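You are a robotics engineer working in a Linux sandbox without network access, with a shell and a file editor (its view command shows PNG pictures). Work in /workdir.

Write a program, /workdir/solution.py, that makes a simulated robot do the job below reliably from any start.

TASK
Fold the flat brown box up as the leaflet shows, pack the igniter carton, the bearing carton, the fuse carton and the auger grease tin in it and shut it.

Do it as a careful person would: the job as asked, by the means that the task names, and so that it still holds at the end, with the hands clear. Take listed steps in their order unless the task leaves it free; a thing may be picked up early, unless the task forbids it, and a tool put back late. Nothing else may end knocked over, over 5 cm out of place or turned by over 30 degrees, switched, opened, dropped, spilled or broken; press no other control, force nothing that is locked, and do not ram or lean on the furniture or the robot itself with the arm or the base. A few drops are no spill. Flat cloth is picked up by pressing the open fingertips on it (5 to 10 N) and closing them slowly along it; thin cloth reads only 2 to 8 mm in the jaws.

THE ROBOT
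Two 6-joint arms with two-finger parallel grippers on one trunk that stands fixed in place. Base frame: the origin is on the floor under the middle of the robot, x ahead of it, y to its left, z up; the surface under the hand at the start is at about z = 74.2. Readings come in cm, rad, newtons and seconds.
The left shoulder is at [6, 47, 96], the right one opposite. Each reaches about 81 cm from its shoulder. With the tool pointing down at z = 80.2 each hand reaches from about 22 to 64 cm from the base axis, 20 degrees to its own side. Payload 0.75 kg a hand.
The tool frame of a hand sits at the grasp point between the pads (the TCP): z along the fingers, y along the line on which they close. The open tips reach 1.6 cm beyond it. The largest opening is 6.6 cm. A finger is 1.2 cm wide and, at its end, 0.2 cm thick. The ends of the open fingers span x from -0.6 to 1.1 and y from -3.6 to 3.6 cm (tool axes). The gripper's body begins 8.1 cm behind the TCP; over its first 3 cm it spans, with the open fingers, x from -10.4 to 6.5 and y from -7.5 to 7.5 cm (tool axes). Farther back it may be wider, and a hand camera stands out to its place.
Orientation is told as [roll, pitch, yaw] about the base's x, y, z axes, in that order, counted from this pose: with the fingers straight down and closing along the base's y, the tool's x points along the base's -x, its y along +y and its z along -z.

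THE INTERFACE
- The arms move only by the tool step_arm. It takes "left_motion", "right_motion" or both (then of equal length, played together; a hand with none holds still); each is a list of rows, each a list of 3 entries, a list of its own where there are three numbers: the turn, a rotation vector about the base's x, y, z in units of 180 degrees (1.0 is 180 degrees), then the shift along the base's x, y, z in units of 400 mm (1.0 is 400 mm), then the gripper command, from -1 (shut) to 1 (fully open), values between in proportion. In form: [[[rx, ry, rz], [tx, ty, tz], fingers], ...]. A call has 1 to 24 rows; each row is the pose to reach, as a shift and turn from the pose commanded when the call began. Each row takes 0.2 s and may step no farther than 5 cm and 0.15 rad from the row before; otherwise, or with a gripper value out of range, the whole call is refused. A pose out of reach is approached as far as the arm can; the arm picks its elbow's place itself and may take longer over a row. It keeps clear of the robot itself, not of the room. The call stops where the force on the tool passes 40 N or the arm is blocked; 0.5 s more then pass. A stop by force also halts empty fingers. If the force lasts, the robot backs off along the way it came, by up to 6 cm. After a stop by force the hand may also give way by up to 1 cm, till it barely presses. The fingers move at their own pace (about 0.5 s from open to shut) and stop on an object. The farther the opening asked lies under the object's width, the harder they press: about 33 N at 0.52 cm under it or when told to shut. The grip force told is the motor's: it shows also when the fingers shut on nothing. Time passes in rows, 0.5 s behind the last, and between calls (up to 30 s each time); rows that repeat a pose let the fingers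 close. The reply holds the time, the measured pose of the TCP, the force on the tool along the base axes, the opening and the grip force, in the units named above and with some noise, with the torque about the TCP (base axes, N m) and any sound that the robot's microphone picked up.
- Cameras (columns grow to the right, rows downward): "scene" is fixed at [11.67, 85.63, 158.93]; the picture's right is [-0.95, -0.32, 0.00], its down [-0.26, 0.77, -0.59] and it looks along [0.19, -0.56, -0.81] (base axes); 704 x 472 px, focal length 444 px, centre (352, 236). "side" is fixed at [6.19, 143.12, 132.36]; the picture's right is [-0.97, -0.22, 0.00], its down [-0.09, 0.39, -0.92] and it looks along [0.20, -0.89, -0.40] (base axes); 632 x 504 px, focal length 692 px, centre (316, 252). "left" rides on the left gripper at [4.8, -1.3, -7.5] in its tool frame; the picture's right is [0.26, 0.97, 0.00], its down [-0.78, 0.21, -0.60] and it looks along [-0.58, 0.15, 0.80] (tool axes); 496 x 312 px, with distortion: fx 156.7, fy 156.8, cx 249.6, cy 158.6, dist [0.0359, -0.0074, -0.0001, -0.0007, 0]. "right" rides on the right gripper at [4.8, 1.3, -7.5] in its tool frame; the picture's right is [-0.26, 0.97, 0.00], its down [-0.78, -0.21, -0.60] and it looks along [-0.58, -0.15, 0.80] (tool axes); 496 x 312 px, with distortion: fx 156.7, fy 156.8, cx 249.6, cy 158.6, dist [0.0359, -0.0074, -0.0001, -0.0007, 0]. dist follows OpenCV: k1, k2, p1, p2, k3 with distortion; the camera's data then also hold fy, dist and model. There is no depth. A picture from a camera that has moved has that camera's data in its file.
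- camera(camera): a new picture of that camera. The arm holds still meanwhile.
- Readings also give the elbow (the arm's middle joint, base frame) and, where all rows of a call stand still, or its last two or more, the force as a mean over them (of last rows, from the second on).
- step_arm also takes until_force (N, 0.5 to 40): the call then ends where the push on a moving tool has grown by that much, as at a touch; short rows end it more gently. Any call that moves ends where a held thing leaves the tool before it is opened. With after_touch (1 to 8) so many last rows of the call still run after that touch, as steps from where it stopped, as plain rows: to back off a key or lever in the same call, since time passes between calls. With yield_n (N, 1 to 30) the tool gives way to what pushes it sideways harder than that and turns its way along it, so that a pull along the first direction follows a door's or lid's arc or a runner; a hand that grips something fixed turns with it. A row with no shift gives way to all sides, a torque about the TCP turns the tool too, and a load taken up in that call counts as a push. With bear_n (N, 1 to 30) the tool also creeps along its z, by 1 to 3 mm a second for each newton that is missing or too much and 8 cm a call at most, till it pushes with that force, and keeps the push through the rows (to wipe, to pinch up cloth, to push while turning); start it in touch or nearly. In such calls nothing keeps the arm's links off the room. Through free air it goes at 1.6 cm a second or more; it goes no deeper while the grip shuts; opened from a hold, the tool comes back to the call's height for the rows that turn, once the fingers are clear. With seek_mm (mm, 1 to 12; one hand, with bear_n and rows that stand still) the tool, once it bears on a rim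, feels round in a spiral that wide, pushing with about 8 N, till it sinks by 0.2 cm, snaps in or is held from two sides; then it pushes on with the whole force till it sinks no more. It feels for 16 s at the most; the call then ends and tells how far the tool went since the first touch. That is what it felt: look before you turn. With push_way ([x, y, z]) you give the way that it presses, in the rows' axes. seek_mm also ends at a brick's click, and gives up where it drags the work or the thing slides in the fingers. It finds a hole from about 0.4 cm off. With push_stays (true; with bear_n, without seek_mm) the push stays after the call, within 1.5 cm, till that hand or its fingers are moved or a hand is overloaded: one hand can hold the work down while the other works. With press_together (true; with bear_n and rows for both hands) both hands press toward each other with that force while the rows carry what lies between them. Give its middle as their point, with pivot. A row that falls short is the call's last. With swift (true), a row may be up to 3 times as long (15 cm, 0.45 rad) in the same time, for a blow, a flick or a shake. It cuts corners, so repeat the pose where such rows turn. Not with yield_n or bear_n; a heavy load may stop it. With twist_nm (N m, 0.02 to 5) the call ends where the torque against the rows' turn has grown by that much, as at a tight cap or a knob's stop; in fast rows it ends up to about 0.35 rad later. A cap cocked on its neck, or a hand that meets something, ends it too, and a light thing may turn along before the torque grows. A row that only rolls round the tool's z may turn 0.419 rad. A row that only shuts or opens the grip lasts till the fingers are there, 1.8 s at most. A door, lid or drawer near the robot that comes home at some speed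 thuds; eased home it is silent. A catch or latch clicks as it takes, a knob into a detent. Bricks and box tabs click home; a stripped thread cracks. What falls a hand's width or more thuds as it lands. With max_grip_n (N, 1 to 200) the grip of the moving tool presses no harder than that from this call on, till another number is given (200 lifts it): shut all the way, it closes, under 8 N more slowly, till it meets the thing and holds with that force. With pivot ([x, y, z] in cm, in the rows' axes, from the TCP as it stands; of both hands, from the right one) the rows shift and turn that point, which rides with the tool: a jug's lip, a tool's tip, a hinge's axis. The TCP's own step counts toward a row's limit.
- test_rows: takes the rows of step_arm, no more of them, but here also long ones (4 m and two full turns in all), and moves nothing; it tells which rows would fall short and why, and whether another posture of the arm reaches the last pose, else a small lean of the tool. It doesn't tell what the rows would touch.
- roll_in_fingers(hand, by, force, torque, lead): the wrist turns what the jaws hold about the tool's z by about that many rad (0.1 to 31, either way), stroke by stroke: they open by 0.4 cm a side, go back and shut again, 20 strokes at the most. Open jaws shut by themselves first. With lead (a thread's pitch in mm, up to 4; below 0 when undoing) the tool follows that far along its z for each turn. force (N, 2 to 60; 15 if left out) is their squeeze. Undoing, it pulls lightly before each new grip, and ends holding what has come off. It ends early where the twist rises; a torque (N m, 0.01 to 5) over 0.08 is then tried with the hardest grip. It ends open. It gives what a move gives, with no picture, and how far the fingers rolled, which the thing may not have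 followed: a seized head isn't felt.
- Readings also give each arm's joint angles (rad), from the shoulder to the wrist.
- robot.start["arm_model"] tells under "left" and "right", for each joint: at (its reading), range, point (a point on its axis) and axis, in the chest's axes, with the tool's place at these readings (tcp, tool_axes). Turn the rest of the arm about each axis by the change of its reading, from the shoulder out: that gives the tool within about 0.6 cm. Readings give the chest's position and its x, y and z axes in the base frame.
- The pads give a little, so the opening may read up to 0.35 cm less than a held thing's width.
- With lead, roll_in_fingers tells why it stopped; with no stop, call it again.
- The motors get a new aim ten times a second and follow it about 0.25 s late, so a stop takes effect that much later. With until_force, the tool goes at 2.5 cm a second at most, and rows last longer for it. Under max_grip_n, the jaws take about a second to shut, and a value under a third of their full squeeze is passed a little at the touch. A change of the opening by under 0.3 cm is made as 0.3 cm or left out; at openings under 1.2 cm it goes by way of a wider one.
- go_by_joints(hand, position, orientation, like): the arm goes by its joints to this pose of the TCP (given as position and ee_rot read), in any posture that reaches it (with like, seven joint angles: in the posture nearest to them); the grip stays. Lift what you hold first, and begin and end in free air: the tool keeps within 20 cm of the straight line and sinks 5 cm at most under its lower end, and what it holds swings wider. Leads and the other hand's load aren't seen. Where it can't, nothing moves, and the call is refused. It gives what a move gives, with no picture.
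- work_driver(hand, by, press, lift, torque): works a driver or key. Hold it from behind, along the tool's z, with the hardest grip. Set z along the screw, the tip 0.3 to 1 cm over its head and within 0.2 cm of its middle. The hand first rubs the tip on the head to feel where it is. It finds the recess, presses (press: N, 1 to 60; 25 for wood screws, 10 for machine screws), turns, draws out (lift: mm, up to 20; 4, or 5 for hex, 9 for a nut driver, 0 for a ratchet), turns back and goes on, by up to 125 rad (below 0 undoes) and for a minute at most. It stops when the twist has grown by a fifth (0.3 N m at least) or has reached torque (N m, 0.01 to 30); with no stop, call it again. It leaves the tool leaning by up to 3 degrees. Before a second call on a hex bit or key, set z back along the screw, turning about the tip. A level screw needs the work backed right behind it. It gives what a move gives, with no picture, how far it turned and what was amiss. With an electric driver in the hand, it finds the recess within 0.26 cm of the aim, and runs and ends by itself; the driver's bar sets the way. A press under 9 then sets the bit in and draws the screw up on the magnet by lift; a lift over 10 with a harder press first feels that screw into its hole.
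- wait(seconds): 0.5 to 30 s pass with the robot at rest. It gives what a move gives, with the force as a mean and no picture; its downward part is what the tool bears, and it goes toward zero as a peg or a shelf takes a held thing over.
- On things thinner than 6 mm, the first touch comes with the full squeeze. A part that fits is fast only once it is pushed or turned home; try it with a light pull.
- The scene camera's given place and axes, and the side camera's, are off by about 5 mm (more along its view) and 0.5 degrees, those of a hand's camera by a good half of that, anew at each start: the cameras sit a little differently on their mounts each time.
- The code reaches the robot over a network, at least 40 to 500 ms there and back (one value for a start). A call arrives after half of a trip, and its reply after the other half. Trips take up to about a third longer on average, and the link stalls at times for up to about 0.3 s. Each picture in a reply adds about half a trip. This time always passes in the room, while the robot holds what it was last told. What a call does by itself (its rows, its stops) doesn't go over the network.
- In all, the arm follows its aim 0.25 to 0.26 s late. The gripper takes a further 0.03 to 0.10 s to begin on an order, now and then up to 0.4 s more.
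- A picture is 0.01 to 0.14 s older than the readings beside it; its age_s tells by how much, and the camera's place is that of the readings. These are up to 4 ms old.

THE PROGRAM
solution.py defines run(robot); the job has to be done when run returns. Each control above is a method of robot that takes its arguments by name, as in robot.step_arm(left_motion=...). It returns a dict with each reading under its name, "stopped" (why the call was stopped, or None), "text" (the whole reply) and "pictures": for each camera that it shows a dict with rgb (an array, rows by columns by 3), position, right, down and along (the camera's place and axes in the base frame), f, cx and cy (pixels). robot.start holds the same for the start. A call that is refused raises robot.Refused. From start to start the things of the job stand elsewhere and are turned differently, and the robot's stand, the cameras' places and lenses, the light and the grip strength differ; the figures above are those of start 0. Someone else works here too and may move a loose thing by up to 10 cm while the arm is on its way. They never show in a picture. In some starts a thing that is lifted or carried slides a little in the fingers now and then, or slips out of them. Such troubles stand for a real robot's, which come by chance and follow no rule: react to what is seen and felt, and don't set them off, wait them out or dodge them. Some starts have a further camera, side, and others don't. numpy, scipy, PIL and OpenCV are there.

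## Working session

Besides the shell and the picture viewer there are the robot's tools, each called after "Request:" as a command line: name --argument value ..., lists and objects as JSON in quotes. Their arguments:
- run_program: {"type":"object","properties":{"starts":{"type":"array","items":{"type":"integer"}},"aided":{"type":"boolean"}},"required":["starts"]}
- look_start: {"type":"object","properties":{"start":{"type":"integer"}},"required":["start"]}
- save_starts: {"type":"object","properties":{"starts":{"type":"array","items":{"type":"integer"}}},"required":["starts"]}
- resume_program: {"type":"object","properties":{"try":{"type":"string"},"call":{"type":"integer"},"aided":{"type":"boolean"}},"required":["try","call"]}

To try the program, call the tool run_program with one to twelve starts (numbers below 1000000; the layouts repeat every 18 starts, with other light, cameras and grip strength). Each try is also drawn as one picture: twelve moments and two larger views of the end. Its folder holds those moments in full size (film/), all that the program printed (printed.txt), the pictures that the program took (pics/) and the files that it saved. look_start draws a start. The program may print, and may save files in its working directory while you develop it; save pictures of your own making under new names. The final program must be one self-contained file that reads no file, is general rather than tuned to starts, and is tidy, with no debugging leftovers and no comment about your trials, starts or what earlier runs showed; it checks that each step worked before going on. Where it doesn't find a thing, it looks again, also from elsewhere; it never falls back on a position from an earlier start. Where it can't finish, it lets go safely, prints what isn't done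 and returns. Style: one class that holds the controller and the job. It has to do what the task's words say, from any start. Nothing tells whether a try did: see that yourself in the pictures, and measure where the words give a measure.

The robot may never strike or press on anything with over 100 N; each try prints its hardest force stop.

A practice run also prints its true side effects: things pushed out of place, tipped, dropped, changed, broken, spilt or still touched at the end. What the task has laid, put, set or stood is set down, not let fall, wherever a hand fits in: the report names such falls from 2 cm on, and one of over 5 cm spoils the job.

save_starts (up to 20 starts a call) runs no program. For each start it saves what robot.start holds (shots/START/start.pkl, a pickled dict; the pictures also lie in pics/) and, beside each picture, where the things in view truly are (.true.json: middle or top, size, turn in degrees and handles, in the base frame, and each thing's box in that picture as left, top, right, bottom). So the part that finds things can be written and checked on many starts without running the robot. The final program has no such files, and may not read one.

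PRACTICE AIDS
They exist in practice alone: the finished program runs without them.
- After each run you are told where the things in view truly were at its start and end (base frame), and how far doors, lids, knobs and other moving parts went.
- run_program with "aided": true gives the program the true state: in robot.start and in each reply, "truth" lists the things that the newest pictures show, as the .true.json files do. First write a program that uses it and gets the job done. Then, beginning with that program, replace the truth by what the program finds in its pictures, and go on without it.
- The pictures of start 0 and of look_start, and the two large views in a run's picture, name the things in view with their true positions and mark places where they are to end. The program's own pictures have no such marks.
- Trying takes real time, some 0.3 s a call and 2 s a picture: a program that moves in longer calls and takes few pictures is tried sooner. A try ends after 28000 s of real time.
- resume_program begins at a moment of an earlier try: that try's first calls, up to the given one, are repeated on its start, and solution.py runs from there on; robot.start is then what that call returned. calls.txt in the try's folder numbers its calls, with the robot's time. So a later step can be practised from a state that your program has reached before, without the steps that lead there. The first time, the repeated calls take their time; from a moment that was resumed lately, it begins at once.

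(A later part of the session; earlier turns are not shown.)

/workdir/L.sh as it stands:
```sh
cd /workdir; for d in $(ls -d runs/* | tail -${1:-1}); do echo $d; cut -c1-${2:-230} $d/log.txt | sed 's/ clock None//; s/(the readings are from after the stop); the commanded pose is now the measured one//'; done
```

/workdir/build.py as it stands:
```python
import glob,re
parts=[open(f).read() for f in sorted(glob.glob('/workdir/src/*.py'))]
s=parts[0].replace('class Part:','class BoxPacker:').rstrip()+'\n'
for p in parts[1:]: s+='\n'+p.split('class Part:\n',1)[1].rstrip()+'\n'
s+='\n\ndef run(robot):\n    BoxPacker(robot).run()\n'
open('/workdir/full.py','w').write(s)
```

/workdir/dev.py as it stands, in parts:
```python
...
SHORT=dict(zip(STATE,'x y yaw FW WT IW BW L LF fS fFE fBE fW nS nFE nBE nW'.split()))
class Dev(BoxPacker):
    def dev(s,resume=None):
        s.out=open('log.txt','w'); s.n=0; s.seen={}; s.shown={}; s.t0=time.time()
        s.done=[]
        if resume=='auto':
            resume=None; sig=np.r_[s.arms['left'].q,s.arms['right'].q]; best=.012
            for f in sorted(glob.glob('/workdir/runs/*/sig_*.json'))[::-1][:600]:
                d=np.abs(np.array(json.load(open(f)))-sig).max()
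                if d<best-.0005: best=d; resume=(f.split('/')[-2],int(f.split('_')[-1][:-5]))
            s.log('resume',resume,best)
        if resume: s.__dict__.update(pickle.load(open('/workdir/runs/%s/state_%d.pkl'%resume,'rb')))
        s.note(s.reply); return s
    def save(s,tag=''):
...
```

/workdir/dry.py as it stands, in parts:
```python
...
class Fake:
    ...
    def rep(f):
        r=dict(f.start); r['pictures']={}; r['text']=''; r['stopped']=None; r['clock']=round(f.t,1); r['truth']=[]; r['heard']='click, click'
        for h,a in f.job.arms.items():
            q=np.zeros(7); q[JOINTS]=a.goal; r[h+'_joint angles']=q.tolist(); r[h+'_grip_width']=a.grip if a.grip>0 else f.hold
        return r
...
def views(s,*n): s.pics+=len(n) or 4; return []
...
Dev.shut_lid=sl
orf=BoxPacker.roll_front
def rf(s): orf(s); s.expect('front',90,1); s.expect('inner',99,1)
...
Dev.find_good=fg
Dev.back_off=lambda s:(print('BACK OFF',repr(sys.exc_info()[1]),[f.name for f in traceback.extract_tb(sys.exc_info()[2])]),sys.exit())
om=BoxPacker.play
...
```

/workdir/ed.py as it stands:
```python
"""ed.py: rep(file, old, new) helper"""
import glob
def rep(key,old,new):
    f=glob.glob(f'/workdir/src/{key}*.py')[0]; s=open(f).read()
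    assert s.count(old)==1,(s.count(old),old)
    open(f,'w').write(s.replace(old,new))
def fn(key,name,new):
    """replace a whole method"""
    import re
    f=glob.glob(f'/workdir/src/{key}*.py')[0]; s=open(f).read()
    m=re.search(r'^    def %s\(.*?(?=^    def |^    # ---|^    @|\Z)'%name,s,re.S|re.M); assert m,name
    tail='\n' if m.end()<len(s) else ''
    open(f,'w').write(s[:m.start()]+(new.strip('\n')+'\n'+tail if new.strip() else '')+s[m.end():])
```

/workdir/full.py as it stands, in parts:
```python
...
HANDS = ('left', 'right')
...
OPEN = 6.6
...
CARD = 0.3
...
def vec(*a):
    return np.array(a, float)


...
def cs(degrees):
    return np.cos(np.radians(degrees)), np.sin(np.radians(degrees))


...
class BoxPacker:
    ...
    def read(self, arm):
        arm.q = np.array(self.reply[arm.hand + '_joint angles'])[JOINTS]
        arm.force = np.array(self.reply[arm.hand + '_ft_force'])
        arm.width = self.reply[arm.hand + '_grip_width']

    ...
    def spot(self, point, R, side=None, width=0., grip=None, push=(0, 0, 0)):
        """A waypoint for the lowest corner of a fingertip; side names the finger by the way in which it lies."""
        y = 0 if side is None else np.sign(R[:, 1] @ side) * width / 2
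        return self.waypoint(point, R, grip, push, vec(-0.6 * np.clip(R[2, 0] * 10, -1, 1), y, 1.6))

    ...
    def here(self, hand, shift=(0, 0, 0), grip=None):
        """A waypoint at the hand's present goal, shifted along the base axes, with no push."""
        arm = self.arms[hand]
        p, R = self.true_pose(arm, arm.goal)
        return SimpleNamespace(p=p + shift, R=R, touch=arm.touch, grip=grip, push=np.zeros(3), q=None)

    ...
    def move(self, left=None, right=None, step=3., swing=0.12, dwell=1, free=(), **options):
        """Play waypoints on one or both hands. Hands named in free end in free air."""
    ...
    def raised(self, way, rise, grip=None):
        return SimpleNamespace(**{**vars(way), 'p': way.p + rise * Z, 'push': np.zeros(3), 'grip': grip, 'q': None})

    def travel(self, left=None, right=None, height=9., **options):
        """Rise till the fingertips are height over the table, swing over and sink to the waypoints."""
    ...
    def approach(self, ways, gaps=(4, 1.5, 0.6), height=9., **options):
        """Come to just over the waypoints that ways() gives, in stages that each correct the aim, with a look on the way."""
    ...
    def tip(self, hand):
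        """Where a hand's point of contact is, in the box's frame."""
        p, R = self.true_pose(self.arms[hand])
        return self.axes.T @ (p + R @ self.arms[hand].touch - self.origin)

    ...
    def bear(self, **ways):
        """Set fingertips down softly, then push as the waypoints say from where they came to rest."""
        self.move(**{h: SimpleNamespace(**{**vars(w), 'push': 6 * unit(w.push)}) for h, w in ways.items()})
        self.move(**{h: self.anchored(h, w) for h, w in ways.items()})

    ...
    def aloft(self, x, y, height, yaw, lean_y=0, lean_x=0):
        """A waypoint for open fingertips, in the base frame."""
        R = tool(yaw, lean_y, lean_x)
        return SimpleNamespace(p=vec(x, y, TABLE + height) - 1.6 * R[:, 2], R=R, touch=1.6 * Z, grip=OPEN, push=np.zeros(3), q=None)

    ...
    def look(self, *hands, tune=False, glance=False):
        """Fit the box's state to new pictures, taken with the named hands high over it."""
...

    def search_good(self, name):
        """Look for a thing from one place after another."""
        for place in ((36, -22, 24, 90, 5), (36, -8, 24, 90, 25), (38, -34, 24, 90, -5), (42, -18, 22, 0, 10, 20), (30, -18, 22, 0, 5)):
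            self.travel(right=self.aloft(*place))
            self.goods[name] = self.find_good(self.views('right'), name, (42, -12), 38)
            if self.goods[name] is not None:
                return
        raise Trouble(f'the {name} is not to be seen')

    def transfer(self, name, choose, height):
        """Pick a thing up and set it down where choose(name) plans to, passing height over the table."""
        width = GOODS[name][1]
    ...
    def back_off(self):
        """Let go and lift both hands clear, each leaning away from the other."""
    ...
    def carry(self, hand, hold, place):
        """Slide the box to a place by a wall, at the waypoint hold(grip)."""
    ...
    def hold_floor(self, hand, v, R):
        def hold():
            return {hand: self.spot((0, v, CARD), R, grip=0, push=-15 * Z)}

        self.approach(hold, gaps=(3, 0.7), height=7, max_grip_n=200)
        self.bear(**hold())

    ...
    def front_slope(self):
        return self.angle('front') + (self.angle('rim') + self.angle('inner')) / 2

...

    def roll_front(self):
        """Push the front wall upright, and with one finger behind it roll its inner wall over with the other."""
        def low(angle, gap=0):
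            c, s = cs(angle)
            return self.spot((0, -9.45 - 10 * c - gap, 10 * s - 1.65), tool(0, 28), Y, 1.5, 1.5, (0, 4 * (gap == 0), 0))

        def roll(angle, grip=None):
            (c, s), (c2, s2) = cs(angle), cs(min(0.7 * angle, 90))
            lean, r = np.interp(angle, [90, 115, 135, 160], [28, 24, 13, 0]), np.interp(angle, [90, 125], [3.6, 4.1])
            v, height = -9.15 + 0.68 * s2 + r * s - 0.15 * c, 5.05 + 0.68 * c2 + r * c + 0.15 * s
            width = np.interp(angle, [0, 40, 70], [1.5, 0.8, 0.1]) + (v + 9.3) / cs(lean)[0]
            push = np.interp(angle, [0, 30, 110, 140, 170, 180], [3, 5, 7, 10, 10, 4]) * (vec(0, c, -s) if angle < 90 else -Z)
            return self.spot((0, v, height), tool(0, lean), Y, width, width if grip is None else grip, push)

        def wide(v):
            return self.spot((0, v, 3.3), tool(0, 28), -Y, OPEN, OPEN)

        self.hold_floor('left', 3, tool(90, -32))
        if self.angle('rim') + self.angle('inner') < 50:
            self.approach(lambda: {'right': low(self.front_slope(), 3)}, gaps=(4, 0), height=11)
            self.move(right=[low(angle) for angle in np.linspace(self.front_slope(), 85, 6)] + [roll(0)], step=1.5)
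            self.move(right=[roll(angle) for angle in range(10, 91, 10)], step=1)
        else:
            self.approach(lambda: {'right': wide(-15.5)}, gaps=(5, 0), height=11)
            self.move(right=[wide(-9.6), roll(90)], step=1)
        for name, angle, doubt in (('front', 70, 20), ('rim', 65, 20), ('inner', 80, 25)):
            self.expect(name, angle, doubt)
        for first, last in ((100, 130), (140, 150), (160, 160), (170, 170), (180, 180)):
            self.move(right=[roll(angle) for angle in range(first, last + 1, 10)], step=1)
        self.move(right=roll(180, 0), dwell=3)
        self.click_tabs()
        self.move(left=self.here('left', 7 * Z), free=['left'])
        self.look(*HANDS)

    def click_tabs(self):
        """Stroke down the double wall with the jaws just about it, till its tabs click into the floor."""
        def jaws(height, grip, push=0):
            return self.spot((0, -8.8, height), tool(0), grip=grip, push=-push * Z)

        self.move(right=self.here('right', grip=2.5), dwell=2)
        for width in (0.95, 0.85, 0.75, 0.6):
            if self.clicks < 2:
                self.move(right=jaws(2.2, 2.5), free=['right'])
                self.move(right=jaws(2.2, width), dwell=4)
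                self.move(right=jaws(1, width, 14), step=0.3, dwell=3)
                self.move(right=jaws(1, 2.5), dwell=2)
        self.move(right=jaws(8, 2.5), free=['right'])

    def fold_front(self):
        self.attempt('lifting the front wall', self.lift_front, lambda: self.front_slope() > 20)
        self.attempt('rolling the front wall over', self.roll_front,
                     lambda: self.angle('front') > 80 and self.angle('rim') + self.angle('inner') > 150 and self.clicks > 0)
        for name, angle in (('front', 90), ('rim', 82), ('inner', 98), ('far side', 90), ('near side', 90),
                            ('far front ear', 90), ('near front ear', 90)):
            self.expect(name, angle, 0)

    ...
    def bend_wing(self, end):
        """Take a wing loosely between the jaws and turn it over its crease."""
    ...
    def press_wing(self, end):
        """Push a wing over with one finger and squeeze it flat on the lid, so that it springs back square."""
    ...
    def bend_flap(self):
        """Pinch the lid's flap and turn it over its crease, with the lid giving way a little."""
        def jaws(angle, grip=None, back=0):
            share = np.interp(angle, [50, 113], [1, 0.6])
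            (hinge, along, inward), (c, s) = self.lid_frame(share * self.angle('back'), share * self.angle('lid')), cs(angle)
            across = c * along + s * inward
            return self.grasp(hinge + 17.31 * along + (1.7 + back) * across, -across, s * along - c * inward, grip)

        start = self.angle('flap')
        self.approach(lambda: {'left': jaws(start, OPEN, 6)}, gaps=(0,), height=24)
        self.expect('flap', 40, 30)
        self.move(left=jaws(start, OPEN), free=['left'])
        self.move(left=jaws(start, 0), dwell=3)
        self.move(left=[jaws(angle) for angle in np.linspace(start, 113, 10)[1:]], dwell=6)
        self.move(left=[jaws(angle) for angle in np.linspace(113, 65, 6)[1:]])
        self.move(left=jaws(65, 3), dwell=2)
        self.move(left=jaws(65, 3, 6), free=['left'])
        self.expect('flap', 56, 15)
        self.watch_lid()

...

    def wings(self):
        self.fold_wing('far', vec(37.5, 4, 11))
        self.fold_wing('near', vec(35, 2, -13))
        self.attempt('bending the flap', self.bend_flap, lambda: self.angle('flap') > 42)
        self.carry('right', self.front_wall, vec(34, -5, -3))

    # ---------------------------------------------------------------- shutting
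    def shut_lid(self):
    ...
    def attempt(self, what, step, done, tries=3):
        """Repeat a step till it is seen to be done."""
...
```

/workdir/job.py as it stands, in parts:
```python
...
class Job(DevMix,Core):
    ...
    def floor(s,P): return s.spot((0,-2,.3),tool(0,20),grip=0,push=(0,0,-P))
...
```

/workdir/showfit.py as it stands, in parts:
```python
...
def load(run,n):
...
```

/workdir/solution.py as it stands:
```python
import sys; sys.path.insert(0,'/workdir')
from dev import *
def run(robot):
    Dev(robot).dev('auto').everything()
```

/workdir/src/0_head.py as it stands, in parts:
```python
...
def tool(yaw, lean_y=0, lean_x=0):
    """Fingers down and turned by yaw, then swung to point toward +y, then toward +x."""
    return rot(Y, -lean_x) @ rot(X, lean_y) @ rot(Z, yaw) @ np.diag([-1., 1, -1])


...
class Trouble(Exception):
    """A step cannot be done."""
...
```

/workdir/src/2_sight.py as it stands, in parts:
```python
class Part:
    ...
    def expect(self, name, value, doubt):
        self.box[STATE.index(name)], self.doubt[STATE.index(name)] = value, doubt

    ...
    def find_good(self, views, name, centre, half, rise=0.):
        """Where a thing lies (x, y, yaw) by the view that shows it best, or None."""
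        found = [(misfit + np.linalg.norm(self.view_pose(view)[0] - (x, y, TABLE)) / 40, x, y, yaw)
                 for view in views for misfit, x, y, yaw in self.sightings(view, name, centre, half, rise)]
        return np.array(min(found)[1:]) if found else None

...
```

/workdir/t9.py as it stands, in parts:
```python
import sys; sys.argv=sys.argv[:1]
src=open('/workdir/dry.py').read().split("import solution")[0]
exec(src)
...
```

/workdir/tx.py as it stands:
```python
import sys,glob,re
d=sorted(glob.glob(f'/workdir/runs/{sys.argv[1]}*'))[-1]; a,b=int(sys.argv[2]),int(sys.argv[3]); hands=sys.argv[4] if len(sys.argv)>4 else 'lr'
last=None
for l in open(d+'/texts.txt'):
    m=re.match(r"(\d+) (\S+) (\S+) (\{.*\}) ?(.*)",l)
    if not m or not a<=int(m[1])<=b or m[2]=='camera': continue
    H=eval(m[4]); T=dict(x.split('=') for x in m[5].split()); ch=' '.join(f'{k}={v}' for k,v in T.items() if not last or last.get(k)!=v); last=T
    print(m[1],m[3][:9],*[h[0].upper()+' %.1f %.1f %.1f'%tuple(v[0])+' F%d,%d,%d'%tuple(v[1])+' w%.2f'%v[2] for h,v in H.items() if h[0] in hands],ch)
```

```bash
cd /workdir && cat > e1.py <<'E'
from ed import *
fn('3','search_good','''
    def search_good(self, name):
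        """Look for a thing from one place after another."""
        for x, y, *turned in ((30, -24, 90, -15), (42, -16, 90, -15), (30, -8, 0, 0, -15), (30, -32, 0, 0, -15),
                              (30, 0, 0, 15, -15), (42, -16, -90, 15), (38, -8, 90, 20), (38, -34, 90, -5)):
            self.travel(right=self.aloft(x, y, 24, *turned))
            self.goods[name] = self.find_good(self.views('right'), name, (42, -12), 38)
            if self.goods[name] is not None:
                return
        raise Trouble(f'the {name} is not to be seen')
''')
fn('5','roll_front','''
    def roll_front(self):
        """Push the front wall upright, and with one finger behind it roll its inner wall over with the other."""
        fresh = self.angle('rim') + self.angle('inner') < 50

        def low(angle, gap=0):
            c, s = cs(angle)
            return self.spot((0, -9.45 - 10 * c - gap, 10 * s - 1.65), tool(0, 28), Y, 1.5, 1.5, (0, 4 * (gap == 0), 0))

        def roll(angle, grip=None):
            (c, s), (c2, s2) = cs(angle), cs(min(0.7 * angle, 90))
            lean = min(28 if fresh else 10, np.interp(angle, [90, 115, 135, 160], [28, 24, 13, 0]))
            r = np.interp(angle, [90, 125], [3.6, 4.1])
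            v, height = -9.15 + 0.68 * s2 + r * s - 0.15 * c, 5.05 + 0.68 * c2 + r * c + 0.15 * s
            width = np.interp(angle, [0, 40, 70], [1.5, 0.8, 0.1]) + (v + 9.3) / cs(lean)[0]
            push = np.interp(angle, [0, 30, 110, 140, 170, 180], [3, 5, 7, 10, 10, 4]) * (vec(0, c, -s) if angle < 90 else -Z)
            return self.spot((0, v, height), tool(0, lean), Y, width, width if grip is None else grip, push)

        def behind(v, height, width=OPEN):
            return self.spot((0, v, height), tool(0, 10), -Y, width, width, (0, 5 * (v > -10), 0))

        self.hold_floor('left', 4, tool(90, -32))
        if fresh:
            self.approach(lambda: {'right': low(self.front_slope(), 3)}, gaps=(4, 0), height=11)
            self.move(right=[low(angle) for angle in np.linspace(self.front_slope(), 85, 6)] + [roll(0)], step=1.5)
            self.move(right=[roll(angle) for angle in range(10, 91, 10)], step=1)
        else:
            self.approach(lambda: {'right': behind(-15, 2.8)}, gaps=(5, 0), height=11)
            self.move(right=[behind(-11.3, 2.8), behind(-9.5, 4.3), behind(-9.5, 4.3, 4.7)], step=1)
        for name, angle, doubt in (('front', 60, 20), ('rim', 50, 20), ('inner', 65, 25)):
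            self.expect(name, angle, doubt)
        for first, last in ((100, 130), (140, 150), (160, 160), (170, 170), (180, 180)):
            self.move(right=[roll(angle) for angle in range(first, last + 1, 10)], step=1)
        self.move(right=roll(180, 0), dwell=3)
        if self.arms['right'].width < 1.5:
            self.click_tabs()
        self.back_off()
        self.look(*HANDS)
''')
fn('5','click_tabs','''
    def click_tabs(self):
        """Press on the top of the double wall till its tabs click into the floor."""
        def finger(u, v, height=5.3, push=0):
            return self.spot((u, v, height), tool(-60), grip=0, push=-push * Z)

        self.move(right=self.here('right', grip=3), dwell=2)
        self.move(right=self.here('right', 6.5 * Z))
        for u, v, push in ((0, -8.5, 18), (0, -8.3, 24), (3, -8.7, 27), (-3, -8.5, 27)):
            self.move(right=finger(u, v, 6.5), free=['right'])
            self.bear(right=finger(u, v, push=push))
            self.move(right=finger(u, v, 6.5))
            if self.clicks > 1:
                for name, angle in (('front', 90), ('rim', 82), ('inner', 98)):
                    self.expect(name, angle, 5)
                return
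''')
rep('5',"""        self.attempt('rolling the front wall over', self.roll_front,
                     lambda: self.angle('front') > 80 and self.angle('rim') + self.angle('inner') > 150 and self.clicks > 0)
""","""        self.attempt('rolling the front wall over', self.roll_front, lambda: self.angle('front') > 83 and self.clicks > 0, 4)
""")
E
python3 e1.py && python3 build.py && python3 dry.py 4 | grep -v "== prepare\|== clear" | cut -c1-220
```

```text
START 4
  > auger [ 53. -12. -42.] -> [ 27. -29.   0.] right (120, 12, 0)
TROUBLE 43 the far side slipped from the fingers ['step:1052', 'break_side:987'] 
FAILED RuntimeError('strict') ['far_side:1400', 'fold_side:1054', 'attempt:1383', 'recover:76']
```

```bash
cd /workdir && sed -i "s/r\[h+'_grip_width'\]=a.grip if a.grip>0 else f.hold/r[h+'_grip_width']=5.9 if a.grip==4.1 else a.grip if a.grip>0 else f.hold/" dry.py && python3 - <<'E'
s=open('/workdir/dry.py').read()
s=s.replace("orf=BoxPacker.roll_front","obs=BoxPacker.break_side\ndef bs(s,end,k): obs(s,end,k); s.expect(end+' side',23,1)\nDev.break_side=bs\norf=BoxPacker.roll_front")
open('/workdir/dry.py','w').write(s)
E
python3 dry.py 4 | grep -v "== prepare\|== clear" | cut -c1-220
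```

```text
START 4
  > auger [ 53. -12. -42.] -> [ 27. -29.   0.] right (120, 12, 0)
== far_side calls 75 pics 43 clock 162 l j2<48 j3>69 j5>19 j4<80 j6<165 r j2<59 j3>52 j5>21 j4<82 j6<146 hands 2.6 sweep_side
== near_side calls 121 pics 64 clock 245 l j2<43 j3>79 j5>18 j4<61 j6<152 r j2<53 j3>72 j5>20 j4<50 j6<63 hands 3.0 break_side lstand 0.8 shut rstand 0.6 shut
== front_ears calls 147 pics 88 clock 309 l j2<43 j3>80 j5>22 j4<62 j6<120 r j2<57 j3>55 j5>19 j4<44 j6<74 hands 3.2 bend_ear rstand 0.5 bend_ear
BACK OFF None []
```

```bash
cd /workdir && python3 - <<'E'
s=open('/workdir/dry.py').read()
s=s.replace("Dev.back_off=lambda s:(print(","Dev.back_off=lambda s:BoxPacker.back_off(s) if sys.exc_info()[1] is None else (print(")
open('/workdir/dry.py','w').write(s)
E
python3 dry.py 4 | grep -v "== prepare\|== clear" | cut -c1-220 | tail -7
```

```text
== fold_front calls 184 pics 105 clock 372 l j2<46 j3>73 j5>27 j4<62 j6<116 r j2<52 j3>58 j5>29 j4<59 j6<116 hands 2.3 lift_front
== back_ears calls 210 pics 129 clock 432 r j2<49 j3>64 j5>32 j4<29 j6<56 l j2<47 j3>77 j5>17 j4<62 j6<102 lstand 0.7 bend_ear
== lid_up calls 228 pics 139 clock 468 l j2<35 j3>55 j5>39 j4<62 j6<54 r j2<43 j3>75 j5>32 j4<29 j6<52
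== wings calls 295 pics 195 clock 594 r j2<48 j3>46 j5>46 j4<17 j6<69 l j2<35 j3>88 j5>31 j4<76 j6<108
  > beari [ 51. -25. 140.] -> [5.9 3.7 0. ] right (180, 12, 0)
== pack calls 335 pics 215 clock 659 r j2<52 j3>59 j5>26 j4<17 j6<108
== shut calls 354 pics 226 clock 704 l j2<34 j3>89 j5>30 j4<79 j6<140 r j2<33 j3>62 j5>25 j4<94 j6<51
```

Request:
resume_program --try "068_start3" --call 274 --aided true

```text
start 3: the program crashed; ended at 397 s after 0 calls; force stops 0; side effects: none; picture: runs/069_start3/film.png
truly, at the start (base frame, cm): flat brown box middle [33.9, 24.9, 74.3], turned -19.0 degrees; igniter carton middle [33.7, -7.4, 75.3], turned 100.0 degrees; flat brown box inside top [34.0, 25.0, 74.5], turned -19.0 degrees; bearing carton middle [23.4, -6.1, 75.2], turned -85.0 degrees; fuse carton middle [35.3, -20.1, 75.2], turned 176.0 degrees; auger grease tin middle [44.0, -5.2, 75.3], turned 112.0 degrees; flat brown box front wall middle [30.1, 13.9, 74.3], turned to -0.0 degrees (shut 90.0, open 0.0); flat brown box wall top middle [29.1, 11.3, 74.3], turned to -0.0 degrees (shut 90.0, open 0.0); flat brown box inner wall middle [28.2, 8.7, 74.3], turned to 0.0 degrees (shut 90.0, open 0.0); flat brown box right front ear middle [41.9, 9.6, 74.3], turned to -0.0 degrees (shut 90.0, open 0.0); flat brown box right side middle [45.8, 20.7, 74.3], turned to 0.0 degrees (shut 90.0, open 0.0); flat brown box left front ear middle [18.1, 18.0, 74.3], turned to -0.0 degrees (shut 90.0, open 0.0); flat brown box left side middle [22.0, 29.1, 74.3], turned to 0.0 degrees (shut 90.0, open 0.0); box leaflet middle [62.9, 17.9, 87.5], turned -101.0 degrees; flat brown box back wall middle [37.8, 35.8, 74.3], turned to -0.0 degrees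 (shut 90.0, open 0.0); flat brown box right back ear middle [49.7, 31.6, 74.3], turned to 0.0 degrees (shut 90.0, open 0.0)
truly, at the end (base frame, cm): flat brown box middle [35.2, 6.9, 74.4], turned 0.0 degrees; igniter carton middle [27.1, -29.1, 75.3], turned 0.0 degrees; flat brown box inside top [35.2, 7.1, 74.5], turned 0.0 degrees; bearing carton middle [35.0, -21.8, 75.2], turned -180.0 degrees; fuse carton middle [27.0, -23.1, 75.2], turned -179.0 degrees; auger grease tin middle [38.2, -29.6, 75.3], turned 82.0 degrees; flat brown box back wall middle [35.1, 18.6, 74.4], turned to 0.0 degrees (shut 90.0, open 0.0); flat brown box right side middle [45.6, 7.0, 76.8], turned to 83.8 degrees (shut 90.0, open 0.0); flat brown box left side middle [24.9, 6.9, 76.8], turned to 88.0 degrees (shut 90.0, open 0.0); flat brown box right back ear middle [46.2, 18.5, 76.7], turned to -13.0 degrees (shut 90.0, open 0.0); flat brown box left back ear middle [23.7, 18.2, 76.8], turned to -25.9 degrees (shut 90.0, open 0.0); flat brown box right front ear middle [42.7, -2.2, 77.1], turned to 84.0 degrees (shut 90.0, open 0.0); flat brown box left front ear middle [27.9, -2.2, 76.9], turned to 84.3 degrees (shut 90.0, open 0.0); flat brown box front wall middle [35.2, -4.7, 74.4], turned to 0.1 degrees (shut 90.0, open 0.0); flat brown box wall top middle [35.2, -7.5, 74.4], turned to 0.1 degrees (shut 90.0, open 0.0); flat brown box lid middle [35.1, 29.7, 74.4], turned to -0.0 degrees (shut 90.0, open 0.0)
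truly, parts that move: flat brown box front wall turns from 90 (shut) to 0 (open) degrees: -0 at the start, -0.1 to 0.1 on the way, 0.1 at the end; flat brown box wall top turns from 90 (shut) to 0 (open) degrees: -0 at the start, -0 to 0.1 on the way, 0.1 at the end; flat brown box inner wall turns from 90 (shut) to 0 (open) degrees: 0 at the start, 0 to 0.1 on the way, 0.1 at the end; flat brown box right front ear turns from 90 (shut) to 0 (open) degrees: -0 at the start, -27.9 to 157 on the way, 84 at the end; flat brown box right side turns from 90 (shut) to 0 (open) degrees: 0 at the start, 0 to 146.6 on the way, 83.8 at the end; flat brown box left front ear turns from 90 (shut) to 0 (open) degrees: -0 at the start, -50.8 to 158.5 on the way, 84.3 at the end; flat brown box left side turns from 90 (shut) to 0 (open) degrees: 0 at the start, 0 to 152.4 on the way, 88 at the end; flat brown box back wall turns from 90 (shut) to 0 (open) degrees: -0 at the start, -0.2 to 0.3 on the way, 0 at the end
Traceback (most recent call last):
  File "solution.py", line 4, in run
    Dev(robot).dev('auto').everything()
    ~~~^^^^^^^
  File "/workdir/full.py", line 95, in __init__
    self.error_doubt = np.diag(np.concatenate([camera.doubt for camera in self.cameras.values()]) ** 2)
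                               ~~~~~~~~~~~~~~^^^^^^^^^^^^^^^^^^^^^^^^^^^^^^^^^^^^^^^^^^^^^^^^^^^^
ValueError: need at least one array to concatenate
```

```bash
cd /workdir && python3 - <<'E'
s=open('/workdir/dev.py').read()
s=s.replace("class Dev(BoxPacker):\n","""class Dev(BoxPacker):
    def __init__(s,robot):
        if len(robot.start.get('pictures',{}))<3: robot.start['pictures']=pickle.load(open('/workdir/shots/4/start.pkl','rb'))['pictures']
        super().__init__(robot)
""")
open('/workdir/dev.py','w').write(s)
E
```

```text
(no output)
```

Request:
resume_program --try "068_start3" --call 274 --aided true

```text
start 3: the program ran to its end; ended at 890 s after 392 calls; force stops 0; side effects: none; picture: runs/070_start3/film.png
truly, at the start (base frame, cm): flat brown box middle [33.9, 24.9, 74.3], turned -19.0 degrees; igniter carton middle [33.7, -7.4, 75.3], turned 100.0 degrees; flat brown box inside top [34.0, 25.0, 74.5], turned -19.0 degrees; bearing carton middle [23.4, -6.1, 75.2], turned -85.0 degrees; fuse carton middle [35.3, -20.1, 75.2], turned 176.0 degrees; auger grease tin middle [44.0, -5.2, 75.3], turned 112.0 degrees; flat brown box front wall middle [30.1, 13.9, 74.3], turned to -0.0 degrees (shut 90.0, open 0.0); flat brown box wall top middle [29.1, 11.3, 74.3], turned to -0.0 degrees (shut 90.0, open 0.0); flat brown box inner wall middle [28.2, 8.7, 74.3], turned to 0.0 degrees (shut 90.0, open 0.0); flat brown box right front ear middle [41.9, 9.6, 74.3], turned to -0.0 degrees (shut 90.0, open 0.0); flat brown box right side middle [45.8, 20.7, 74.3], turned to 0.0 degrees (shut 90.0, open 0.0); flat brown box left front ear middle [18.1, 18.0, 74.3], turned to -0.0 degrees (shut 90.0, open 0.0); flat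 brown box left side middle [22.0, 29.1, 74.3], turned to 0.0 degrees (shut 90.0, open 0.0); box leaflet middle [62.9, 17.9, 87.5], turned -101.0 degrees; flat brown box back wall middle [37.8, 35.8, 74.3], turned to -0.0 degrees (shut 90.0, open 0.0); flat brown box right back ear middle [49.7, 31.6, 74.3], turned to 0.0 degrees (shut 90.0, open 0.0)
truly, at the end (base frame, cm): flat brown box middle [35.1, -4.6, 74.3], turned -51.0 degrees; igniter carton middle [27.1, -29.1, 75.3], turned 0.0 degrees; flat brown box inside top [35.2, -4.5, 74.5], turned -51.0 degrees; bearing carton middle [35.0, -21.8, 75.2], turned -180.0 degrees; fuse carton middle [27.0, -23.1, 75.2], turned -179.0 degrees; auger grease tin middle [38.2, -29.6, 75.3], turned 82.0 degrees; flat brown box wall top middle [28.2, -10.1, 79.3], turned to 82.0 degrees (shut 90.0, open 0.0); flat brown box inner wall middle [28.5, -9.8, 76.9], turned to 97.1 degrees (shut 90.0, open 0.0); flat brown box front wall middle [27.9, -10.3, 76.8], turned to 89.5 degrees (shut 90.0, open 0.0); flat brown box right side middle [41.4, -12.5, 76.8], turned to 90.5 degrees (shut 90.0, open 0.0); flat brown box left lid wing middle [42.4, 15.0, 85.1], turned to 55.9 degrees (shut 90.0, open 0.0); flat brown box right back ear middle [46.7, -4.8, 76.8], turned to 87.3 degrees (shut 90.0, open 0.0); flat brown box left side middle [28.8, 3.4, 76.8], turned to 90.5 degrees (shut 90.0, open 0.0); flat brown box right lid wing middle [54.9, -1.0, 85.3], turned to 94.9 degrees (shut 90.0, open 0.0); flat brown box back wall middle [43.8, 2.4, 75.9], turned to 37.9 degrees (shut 90.0, open 0.0); flat brown box left back ear middle [37.5, 6.8, 76.8], turned to 87.6 degrees (shut 90.0, open 0.0)
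truly, parts that move: flat brown box front wall turns from 90 (shut) to 0 (open) degrees: -0 at the start, -0 to 90.5 on the way, 89.5 at the end; flat brown box wall top turns from 90 (shut) to 0 (open) degrees: -0 at the start, -0 to 97.4 on the way, 82 at the end; flat brown box inner wall turns from 90 (shut) to 0 (open) degrees: 0 at the start, 0 to 109.6 on the way, 97.1 at the end; flat brown box right front ear turns from 90 (shut) to 0 (open) degrees: -0 at the start, -0 to 91 on the way, 89.6 at the end; flat brown box right side turns from 90 (shut) to 0 (open) degrees: 0 at the start, 0 to 90.5 on the way, 90.5 at the end; flat brown box left front ear turns from 90 (shut) to 0 (open) degrees: -0 at the start, -0 to 89.6 on the way, 89.6 at the end; flat brown box left side turns from 90 (shut) to 0 (open) degrees: 0 at the start, 0 to 90.7 on the way, 90.5 at the end; flat brown box back wall turns from 90 (shut) to 0 (open) degrees: -0 at the start, -1.1 to 90.5 on the way, 37.9 at the end
```

```bash
cd /workdir && ./L.sh 1 230
```

```text
runs/070_start3
resume ('068_start3', 274) 0.0
#293 lift_front 35.4 7.4 0.6 e[0.4 0.1 0.3] q=0.99 FW=32 fS=89 fFE=85 fBE=-12 nS=88 nFE=85 nBE=-24
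#340 roll_front 35.2 7.5 0.7 e[0.3 0.2 0.4] q=0.99 FW=91 WT=69~4 IW=65~25(107) fFE=85(90) nFE=85(90)
   >> 357 stopped in row 2 (right hand): the held thing left the tool; the commanded pose is now the measured one
#387 roll_front 34.9 7.8 0.9 e[0.3 0.3 0.1] q=1.00 WT=75~4(70) nS=91
   >> 405 stopped in row 2 (right hand): the held thing left the tool; the commanded pose is now the measured one
   >> 411 heard: click, click
#422 roll_front 34.6 7.7 1.0 e[0.4 0.2 0.2] q=0.99 WT=75~4(84) IW=98~5(95)
== fold_front saved 422 real 224
#436 carry 35.9 1.0 0.1 e[0.4 0.2 0.1] q=0.99 WT=82 fFE=90 nFE=90
#457 bend_ear 35.6 0.9 0.4 e[0.3 0.1 0.1] q=0.97 fBE=91(88)
#471 bend_ear 35.8 0.8 -0.0 e[ 0.3  0.2 -0. ] q=0.99 fBE=85(88) nBE=83~30(88)
== back_ears saved 472 clock 643.8 real 331
#500 raise_lid 35.4 -0.2 -1.2 e[ 0.3  0.3 -0.1] q=0.93 BW=36 L=10
== lid_up saved 500 real 382
#514 carry 37.8 4.1 11.0 e[0.4 0.3 0. ] q=0.97
   >> 523 stopped in row 11 (left hand): the held thing left the tool; the commanded pose is now the measured one
#531 bend_wing 33.5 5.8 0.3 e[0.3 0.3 0.3] q=0.99 fW=54
#548 press_wing 32.0 4.5 1.9 e[0.3 0.2 0. ] q=0.97
   >> 556 stopped in row 3 (left hand): the held thing left the tool; the commanded pose is now the measured one
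   >> 558 stopped in row 3 (left hand): the held thing left the tool; the commanded pose is now the measured one
#567 press_wing 32.7 4.4 4.0 e[0.3 0.3 0.3] q=0.99 fW=93
#581 carry 35.1 2.1 -12.3 e[ 0.3  0.2 -0. ] q=0.95
   >> 590 stopped in row 5 (left hand): the held thing left the tool; the commanded pose is now the measured one
#598 bend_wing 39.2 3.6 -2.7 e[0.4 0.3 0.3] q=0.95 nW=55
#615 press_wing 40.1 1.5 -12.4 e[0.4 0.2 0.5] q=0.89
#632 press_wing 38.3 -0.8 -29.4 e[0.5 0.1 0.5] q=0.92
#649 press_wing 36.7 -2.4 -42.1 e[0.5 0.3 0. ] q=0.90
#666 press_wing 35.5 -4.4 -51.2 e[0.4 0.2 0. ] q=0.89 nW=70~4(56)
FAILED Trouble('creasing the near wing did not succeed') ['wings:1319', 'fold_wing:1312', 'attempt:1385']
x=35.1 y=-4.6 yaw=-51.3 FW=89.5 WT=82 IW=97.1 BW=37.9 L=9.8 LF=1.3 fS=90.5 fFE=89.6 fBE=87.3 fW=94.9 nS=90.5 nFE=89.6 nBE=87.6 nW=55.9
```

```bash
cd /workdir && python3 tx.py 070_start3 311 332 r; python3 tx.py 070_start3 352 380 r; python3 tx.py 070_start3 403 413 r
```

```text
311 play R -0.5 -7.2 0.8 F6,12,0 w2.03 x=35 y=7.2 FW=88.6 WT=85.1 IW=79.3 fS=89.9 fFE=89.5 fBE=-13 nS=90 nFE=89.5 nBE=-25.9
312 play R -0.4 -8.0 0.9 F2,7,-2 w1.07 FW=89.7 WT=69.8 IW=107 fFE=89.6 nFE=89.6
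313 play R -0.4 -8.1 0.8 F2,8,-2 w0.82 y=7.3 FW=90 WT=70.5 IW=110
314 play R 0.0 -8.4 0.9 F3,4,-2 w3.01 FW=89.8 WT=69.7 IW=108 fS=89.8
315 play R 0.1 -8.2 7.6 F0,2,-2 w3.01 
316 play R 0.2 -8.3 6.6 F-1,-4,0 w0.00 
317 play R -0.1 -8.8 5.2 F2,1,15 w0.00 WT=69.9
318 play R -0.2 -8.8 5.2 F4,5,22 w0.00 FW=89.7 WT=70
319 play R -0.0 -8.5 6.7 F1,0,-4 w0.00 WT=69.8
320 play R -0.1 -8.3 6.5 F-3,-6,0 w0.00 
321 play R -0.3 -8.5 5.2 F0,-1,16 w0.00 FW=89.8 WT=69.9 fS=89.7
322 play R -0.3 -8.6 5.3 F4,7,28 w0.00 FW=89.7 WT=70.1
323 play R -0.0 -8.3 6.6 F0,0,-2 w0.00 WT=69.8
324 play R 3.0 -8.7 6.4 F-4,-6,1 w0.00 
325 play R 2.8 -8.9 5.1 F-2,-2,14 w0.00 FW=89.8 WT=69.9
326 play R 2.9 -8.9 5.2 F7,9,32 w0.00 FW=89.6 WT=70.2 IW=107
327 play R 3.0 -8.7 6.8 F0,-1,-2 w0.00 FW=89.7 WT=69.9 IW=108
328 play R -3.2 -8.6 6.5 F4,7,-1 w0.00 WT=69.8
329 play R -3.2 -8.6 5.3 F-1,-2,17 w0.00 FW=89.8 WT=70 fS=88.9
330 play R -3.2 -8.7 5.2 F4,6,32 w0.00 FW=89.6 WT=70.3 IW=107
331 play R -3.0 -8.4 6.6 F-2,1,-3 w0.00 FW=89.7 WT=69.9 IW=108
332 play R -3.0 -8.4 6.7 F-1,1,-2 w0.00 x=34.9 IW=107
352 play R 0.1 -14.8 3.6 F-1,-3,13 w6.58 x=34.9 y=7.3 FW=90.5 WT=82.2 IW=70.2 fS=88.9 fFE=89.6 fBE=-13 fW=1 nS=89.9 nFE=89.6 nBE=-25.9
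353 play R -0.1 -9.4 3.7 F5,4,-3 w4.73 y=7.4 FW=87 WT=53.2 IW=62.8 fS=87.5 nS=89.7
354 play R -0.5 -5.8 0.8 F2,3,3 w4.22 FW=86.5 WT=62.9 IW=85.2 fS=89.4
355 play R -0.6 -6.6 0.1 F-4,-3,2 w3.13 FW=88.1 WT=67.6 IW=92.6
356 play R -0.6 -6.9 0.1 F-2,-1,4 w2.48 FW=88.4 WT=68.3 IW=94.5
357 play R -0.6 -7.5 0.0 F-3,-2,-1 w1.66 FW=89.1 WT=71.9 IW=99.4
358 play R -0.4 -7.5 0.4 F2,6,-4 w1.66 WT=72.3 IW=99.2 fS=89.3
359 play R -0.1 -8.1 1.2 F3,7,-4 w1.09 y=7.5 FW=89.8 WT=69.6 IW=108 fS=89.2
360 play R -0.0 -8.2 1.2 F3,6,0 w0.82 x=35 FW=89.9 WT=70.7 IW=109 fS=88.4
361 play R 0.2 -8.0 1.8 F-1,0,-2 w3.02 FW=89.8 WT=69.6
362 play R 0.6 -7.7 8.7 F0,0,-3 w3.02 
363 play R 0.5 -7.8 7.5 F-3,-5,0 w0.00 IW=108 fS=88.3
364 play R -0.1 -8.7 5.3 F1,2,10 w0.00 WT=69.8
365 play R -0.1 -8.7 5.2 F5,9,16 w0.00 FW=89.7 WT=69.9
366 play R 0.3 -8.4 7.2 F-1,0,-2 w0.00 x=34.9 WT=69.8
367 play R 0.2 -8.2 7.1 F-3,-6,0 w0.00 WT=69.7
368 play R -0.1 -8.6 5.2 F2,2,14 w0.00 FW=89.8 WT=69.8
369 play R -0.1 -8.6 5.2 F6,8,28 w0.00 FW=89.7 WT=70.1
370 play R 0.2 -8.2 7.1 F2,2,-2 w0.00 WT=69.8
371 play R 3.1 -8.7 6.7 F-4,-5,1 w0.00 
372 play R 3.0 -8.9 5.2 F-1,-2,10 w0.00 FW=89.8
373 play R 3.0 -8.9 5.2 F7,10,29 w0.00 FW=89.6 WT=70.1
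374 play R 3.2 -8.6 6.9 F0,-1,-2 w0.00 FW=89.7 WT=69.8
375 play R -2.8 -8.6 6.7 F3,6,-1 w0.00 
376 play R -3.2 -8.8 5.3 F0,-2,13 w0.00 WT=70
377 play R -3.2 -8.9 5.2 F5,10,29 w0.00 FW=89.6 WT=70.3 IW=107
378 play R -3.0 -8.5 6.7 F1,0,-2 w0.00 y=7.4 FW=89.7 WT=69.9 IW=108
379 play R -2.9 -8.5 6.8 F0,0,-2 w0.00 x=34.6 y=7.5
380 play R -2.9 -8.4 7.0 F0,0,-2 w1.50 
403 play R -0.4 -7.3 0.1 F-3,-2,3 w2.54 x=34.6 y=7.6 FW=88.8 WT=72.3 IW=95.1 fS=89.4 fFE=89.6 fBE=-13 fW=1 nS=89.5 nFE=89.6 nBE=-25.9
404 play R -0.4 -7.8 0.0 F4,12,-2 w1.93 FW=89.1 WT=73.1 IW=98.7
405 play R -0.4 -8.5 0.1 F-1,-2,0 w1.13 x=34.5 y=7.3 FW=89.7 WT=73.2 IW=106
406 play R -0.2 -8.4 0.5 F0,1,-2 w1.13 y=7.4 WT=74.2 IW=105
407 play R -0.1 -8.4 0.6 F0,2,0 w0.82 FW=89.9 WT=75.1 nS=89.4
408 play R 0.1 -8.2 1.1 F0,0,-2 w3.02 FW=89.6 WT=75.3 IW=104
409 play R 0.5 -7.9 8.1 F0,-1,-3 w3.02 WT=75.4
410 play R 0.6 -8.1 6.9 F-1,-3,0 w0.00 WT=75.5 IW=103 fS=89.3
411 play R -0.1 -8.6 5.1 F2,4,13 w0.00 FW=89.7 WT=82.7 IW=96.4
412 play R -0.1 -8.7 5.1 F5,9,18 w0.00 FW=89.4 WT=83.8 IW=95.4
413 play R 0.1 -8.3 7.2 F-1,0,-3 w0.00 WT=83.9 IW=95.2
```

```bash
cd /workdir && python3 tx.py 070_start3 515 615 l
```

```text
515 play L 12.9 26.6 16.3 F0,0,1 w6.56 x=37.4 y=3.8 yaw=11 FW=89.5 WT=82.6 IW=96.5 BW=35.8 L=9.1 LF=1.4 fS=90.5 fFE=89.6 fBE=87.9 fW=1 nS=90.6 nFE=89.6 nBE=88.1
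519 play L 11.6 22.4 12.2 F2,0,2 w6.56 
520 play L 11.5 22.3 12.1 F4,0,0 w0.38 BW=35.5
521 play L 8.8 21.1 13.5 F4,-1,1 w0.54 x=32.4 y=5.5 BW=33.7 L=13.6 fBE=87.8 fW=103
522 play L 8.7 21.2 13.4 F4,-1,-1 w0.53 
523 play L 10.4 21.0 13.5 F0,0,0 w0.41 x=33.1 y=5.4 BW=37.9 L=8.3 fW=55
524 play L 10.6 21.0 13.6 F-3,1,-2 w0.41 x=33.2 y=5.5 BW=38.5
525 play L 10.6 20.9 13.7 F1,0,0 w3.01 BW=37.5
526 play L 12.2 24.9 22.9 F0,-1,-3 w3.01 
527 play L 6.2 31.5 28.2 F4,-1,1 w6.60 
532 play L 13.9 28.4 19.5 F2,-1,3 w4.60 
536 play L 13.8 22.2 13.0 F1,0,2 w4.60 
537 play L 10.2 22.0 13.3 F8,0,0 w4.60 x=32.6 y=5 yaw=4.29 BW=36.6 L=8.4 fW=72.5
538 play L 8.7 22.1 13.1 F6,0,-1 w4.32 yaw=4.79 BW=36.8 L=8.5 fW=72.7
539 play L 8.7 22.1 13.3 F7,1,-1 w2.53 x=32.7 y=5.1 yaw=5.07 BW=37 L=9.3 fBE=87.7 fW=85.8
540 play L 8.5 22.3 13.5 F11,2,1 w1.13 x=32.8 y=5.2 BW=37.1 fW=95.8
541 play L 8.6 22.6 13.4 F12,2,2 w0.00 x=32.9 y=5.3 yaw=5.88 BW=37.2 L=9.7 LF=1.3 fW=89.7 tilt=1
542 play L 12.4 22.0 13.1 F-4,0,0 w4.69 x=31.7 y=4.3 yaw=1.86 BW=40.9 L=9.8 fBE=87.6 fW=55.2
543 play L 12.4 28.2 19.4 F-1,-1,-2 w4.69 
544 play L 0.2 32.0 28.1 F3,0,1 w6.59 
549 play L 13.9 27.8 19.9 F1,0,2 w4.58 
553 play L 13.7 21.8 13.3 F2,0,2 w4.58 BW=37.9
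554 play L 10.4 21.8 13.5 F7,0,0 w4.60 x=32.1 y=4.6 yaw=2.93 BW=37.5 fW=100
555 play L 9.0 21.8 13.4 F8,0,0 w4.33 BW=37.6 fW=101
556 play L 8.9 21.6 13.7 F3,0,1 w2.38 x=32.4 y=4.4 yaw=3.72 BW=37.8 L=10.4 LF=1.4 fBE=87.5 fW=124 tilt=1
557 play L 8.8 21.7 13.9 F7,1,-1 w2.36 x=32.5 y=4.5 yaw=4 BW=37.9 L=10.2
558 play L 8.6 21.8 14.1 F3,1,0 w1.07 x=32.6 y=4.4 yaw=3.22 BW=39.3 L=9.1 fW=155 tilt=2
559 play L 8.4 21.8 13.9 F6,0,0 w1.30 x=32.4 BW=39.5 L=8.6 fBE=87.4 fW=152 tilt=1
560 play L 8.4 21.9 13.9 F7,0,0 w0.49 y=4.3 yaw=2.93 BW=39.7 L=8.4 fW=172 tilt=2
561 play L 12.6 21.5 13.8 F-4,0,0 w4.70 y=4.1 yaw=3.72 BW=36.6 L=9.2 fW=95.1
562 play L 12.5 27.6 20.4 F0,0,-3 w4.70 
563 play L 1.2 32.0 28.1 F3,0,1 w6.60 
568 play L 1.6 32.1 28.0 F4,0,0 w6.60 nBE=87.8
572 play L 1.6 32.1 28.0 F3,0,0 w6.60 
573 play L 1.6 32.1 28.0 F2,-1,0 w6.60 y=4.3 FW=89.6 WT=82.7 IW=97.8 BW=35.5 L=8.9 fBE=87.3 nBE=87.7
574 play L -10.7 32.9 28.0 F2,0,0 w6.60 x=34.8 y=1.9 yaw=-12.3 BW=35.4
575 play L -10.7 32.9 28.0 F2,0,0 w6.60 FW=89.5 WT=82 IW=97.1 BW=35.3
576 play L -10.7 32.9 28.0 F1,-1,0 w6.60 
577 play L -7.3 31.1 28.3 F-4,1,-1 w6.60 L=8.8
582 play L -12.9 26.6 16.2 F1,0,2 w6.60 
586 play L -11.6 22.4 12.0 F0,1,1 w6.60 
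587 play L -11.6 22.5 11.9 F2,-1,-2 w0.54 
588 play L -8.6 21.4 13.4 F-4,2,1 w0.50 x=39.2 y=3.2 yaw=-2.93 BW=32.8 L=14.7 LF=1.3 nW=104
589 play L -8.5 21.3 13.5 F-3,2,1 w0.50 L=14.6
590 play L -9.6 21.3 13.4 F-1,0,0 w0.46 x=39.4 y=2.9 yaw=-1.07 BW=33.1 L=10.3 nW=81 tilt=1
591 play L -10.4 21.2 13.4 F3,0,0 w0.38 x=38.8 y=3.3 yaw=-2.93 BW=37.8 L=8.9 nS=90.5 nW=57
592 play L -10.4 21.2 13.5 F4,-1,0 w2.98 nW=55.9
593 play L -11.9 25.4 22.3 F0,-1,-3 w2.98 
594 play L -6.8 31.4 28.2 F-4,-1,-3 w6.58 
599 play L -14.0 28.2 19.5 F0,0,2 w4.58 
603 play L -13.8 22.0 13.1 F0,0,3 w4.58 
604 play L -9.8 21.8 13.2 F-5,1,0 w4.58 x=39.8 y=2 yaw=-8.81 BW=37 L=9 fW=95 nW=56
605 play L -8.3 22.0 13.1 F-3,0,0 w4.58 nW=55.9
606 play L -8.1 21.8 13.3 F-4,1,1 w2.48 y=1.6 yaw=-11.3 BW=35.9 L=9.1 nW=57.6
607 play L -7.7 21.9 13.1 F-4,1,1 w1.18 x=39.7 y=1.3 yaw=-12.8 BW=34.9 nW=56.5
608 play L -7.5 22.1 13.0 F-3,-1,0 w0.00 BW=34.8 nW=55.9
609 play L -12.2 21.9 13.0 F3,1,-2 w4.45 yaw=-12.9 BW=37.5 L=9.5
610 play L -12.3 28.0 19.6 F0,-1,-3 w4.45 
611 play L -1.4 32.0 28.2 F-4,1,-2 w6.55 
```

```bash
cd /workdir && cat > e1.py <<'E'
from ed import *
fn('5','hold_floor','''
    def hold_floor(self, hand, v, R, push=15):
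        def hold():
            return {hand: self.spot((0, v, CARD), R, grip=0, push=-push * Z)}

        self.approach(hold, gaps=(3, 0.7), height=7, max_grip_n=200)
        self.bear(**hold())
''')
rep('5',"""            r = np.interp(angle, [90, 125], [3.6, 4.1])
""","""            r = np.interp(angle, [90, 125, 160, 180], [3.6, 4.1, 4.1, 3.8])
""")
rep('5',"""        self.hold_floor('left', 4, tool(90, -32))
        if fresh:""","""        if fresh:""")
rep('5',"""        self.move(right=roll(180, 0), dwell=3)
        if self.arms['right'].width < 1.5:
            self.click_tabs()
        self.back_off()
        self.look(*HANDS)
""","")
fn('5','click_tabs','''
    def click_tabs(self):
        """Squeeze the double wall shut, then stroke down it with a light grip, so that its tabs drop into their slots."""
        def jaws(height, grip=None, push=0):
            return self.spot((0, -8.8, height), tool(0), grip=grip, push=-push * Z)

        def finger(height, push=0):
            return self.spot((0, -8.45, height), tool(-60), grip=0, push=-push * Z)

        if self.arms['right'].grip > 3:
            self.approach(lambda: {'right': jaws(1.6, 4)}, gaps=(5, 0), height=8)
        for squeeze in (8, 6, 11):
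            self.move(right=self.here('right', grip=0), max_grip_n=200, dwell=3)
            if self.arms['right'].width > 1.5:
                raise Trouble('the inner wall is caught')
            self.move(right=self.here('right'), max_grip_n=squeeze, dwell=2)
            self.move(right=self.raised(self.here('right'), 0.3 - self.tip('right')[2]), step=0.3, dwell=3)
            self.move(right=self.here('right', 0.3 * Z, 2.6), dwell=2)
            if self.clicks > 1:
                return
            self.move(right=jaws(6.8), max_grip_n=200, free=['right'])
            self.move(right=finger(6.5), free=['right'])
            self.bear(right=finger(5.3, 20))
            self.move(right=finger(6.8))
            if self.clicks > 1:
                return
            self.move(right=[jaws(6.8, 4), jaws(1.6)], free=['right'])

    def close_front(self):
        self.hold_floor('left', 4, tool(90, -32), 18)
        if self.angle('front') < 83:
            self.roll_front()
        self.click_tabs()
        for name, angle in (('front', 90), ('rim', 80), ('inner', 100)):
            self.expect(name, angle, 4 if self.clicks > 1 else 20)
        self.back_off()
        self.look(*HANDS)
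''')
rep('5',"self.attempt('rolling the front wall over', self.roll_front,","self.attempt('rolling the front wall over', self.close_front,")
fn('6','fold_wing','''
    def hold_box(self, place):
        """Have the box stand at a place, held down by the right hand."""
        if not self.arms['right'].push.any() or np.any(np.abs(place - self.box[:3]) > (1.5, 3, 5)):
            self.carry('right', self.front_wall, place)
            self.hold_floor('right', 3, tool(0, 20), 21)

    def fold_wing(self, end, place):
        name = end + ' wing'

        def step():
            self.hold_box(place)
            self.press_wing(end) if self.angle(name) > 45 else self.bend_wing(end)

        self.attempt(f'folding the {name}', step, lambda: self.angle(name) > 87, 6)
''')
fn('6','wings','''
    def wings(self):
        self.fold_wing('far', vec(37.5, 4, 11))
        self.fold_wing('near', vec(35, 2, -13))
        self.attempt('bending the flap', self.bend_flap, lambda: self.angle('flap') > 42)
        self.carry('right', self.front_wall, vec(34, -5, -3))
''')
rep('6',"""        start = self.angle('flap')
""","""        self.hold_box(vec(35, 2, -13))
        start = self.angle('flap')
""")
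E
python3 e1.py && python3 build.py && python3 dry.py 4 | grep -v "== prepare\|== clear" | cut -c1-220 | tail -7
```

```text
== fold_front calls 181 pics 105 clock 369 l j2<46 j3>73 j5>27 j4<62 j6<116 r j2<52 j3>62 j5>29 j4<59 j6<57 hands 2.3 lift_front
== back_ears calls 207 pics 129 clock 428 r j2<49 j3>64 j5>32 j4<29 j6<56 l j2<47 j3>77 j5>17 j4<62 j6<102 lstand 0.7 bend_ear
== lid_up calls 225 pics 139 clock 465 l j2<35 j3>55 j5>39 j4<62 j6<54 r j2<43 j3>75 j5>32 j4<29 j6<52
== wings calls 300 pics 201 clock 601 r j2<59 j3>46 j5>40 j4<17 j6<69 l j2<35 j3>88 j5>31 j4<76 j6<108
  > beari [ 51. -25. 140.] -> [5.9 3.7 0. ] right (180, 12, 0)
== pack calls 340 pics 221 clock 666 r j2<52 j3>59 j5>26 j4<17 j6<108
== shut calls 359 pics 232 clock 711 l j2<34 j3>89 j5>30 j4<79 j6<140 r j2<33 j3>62 j5>25 j4<94 j6<51
```

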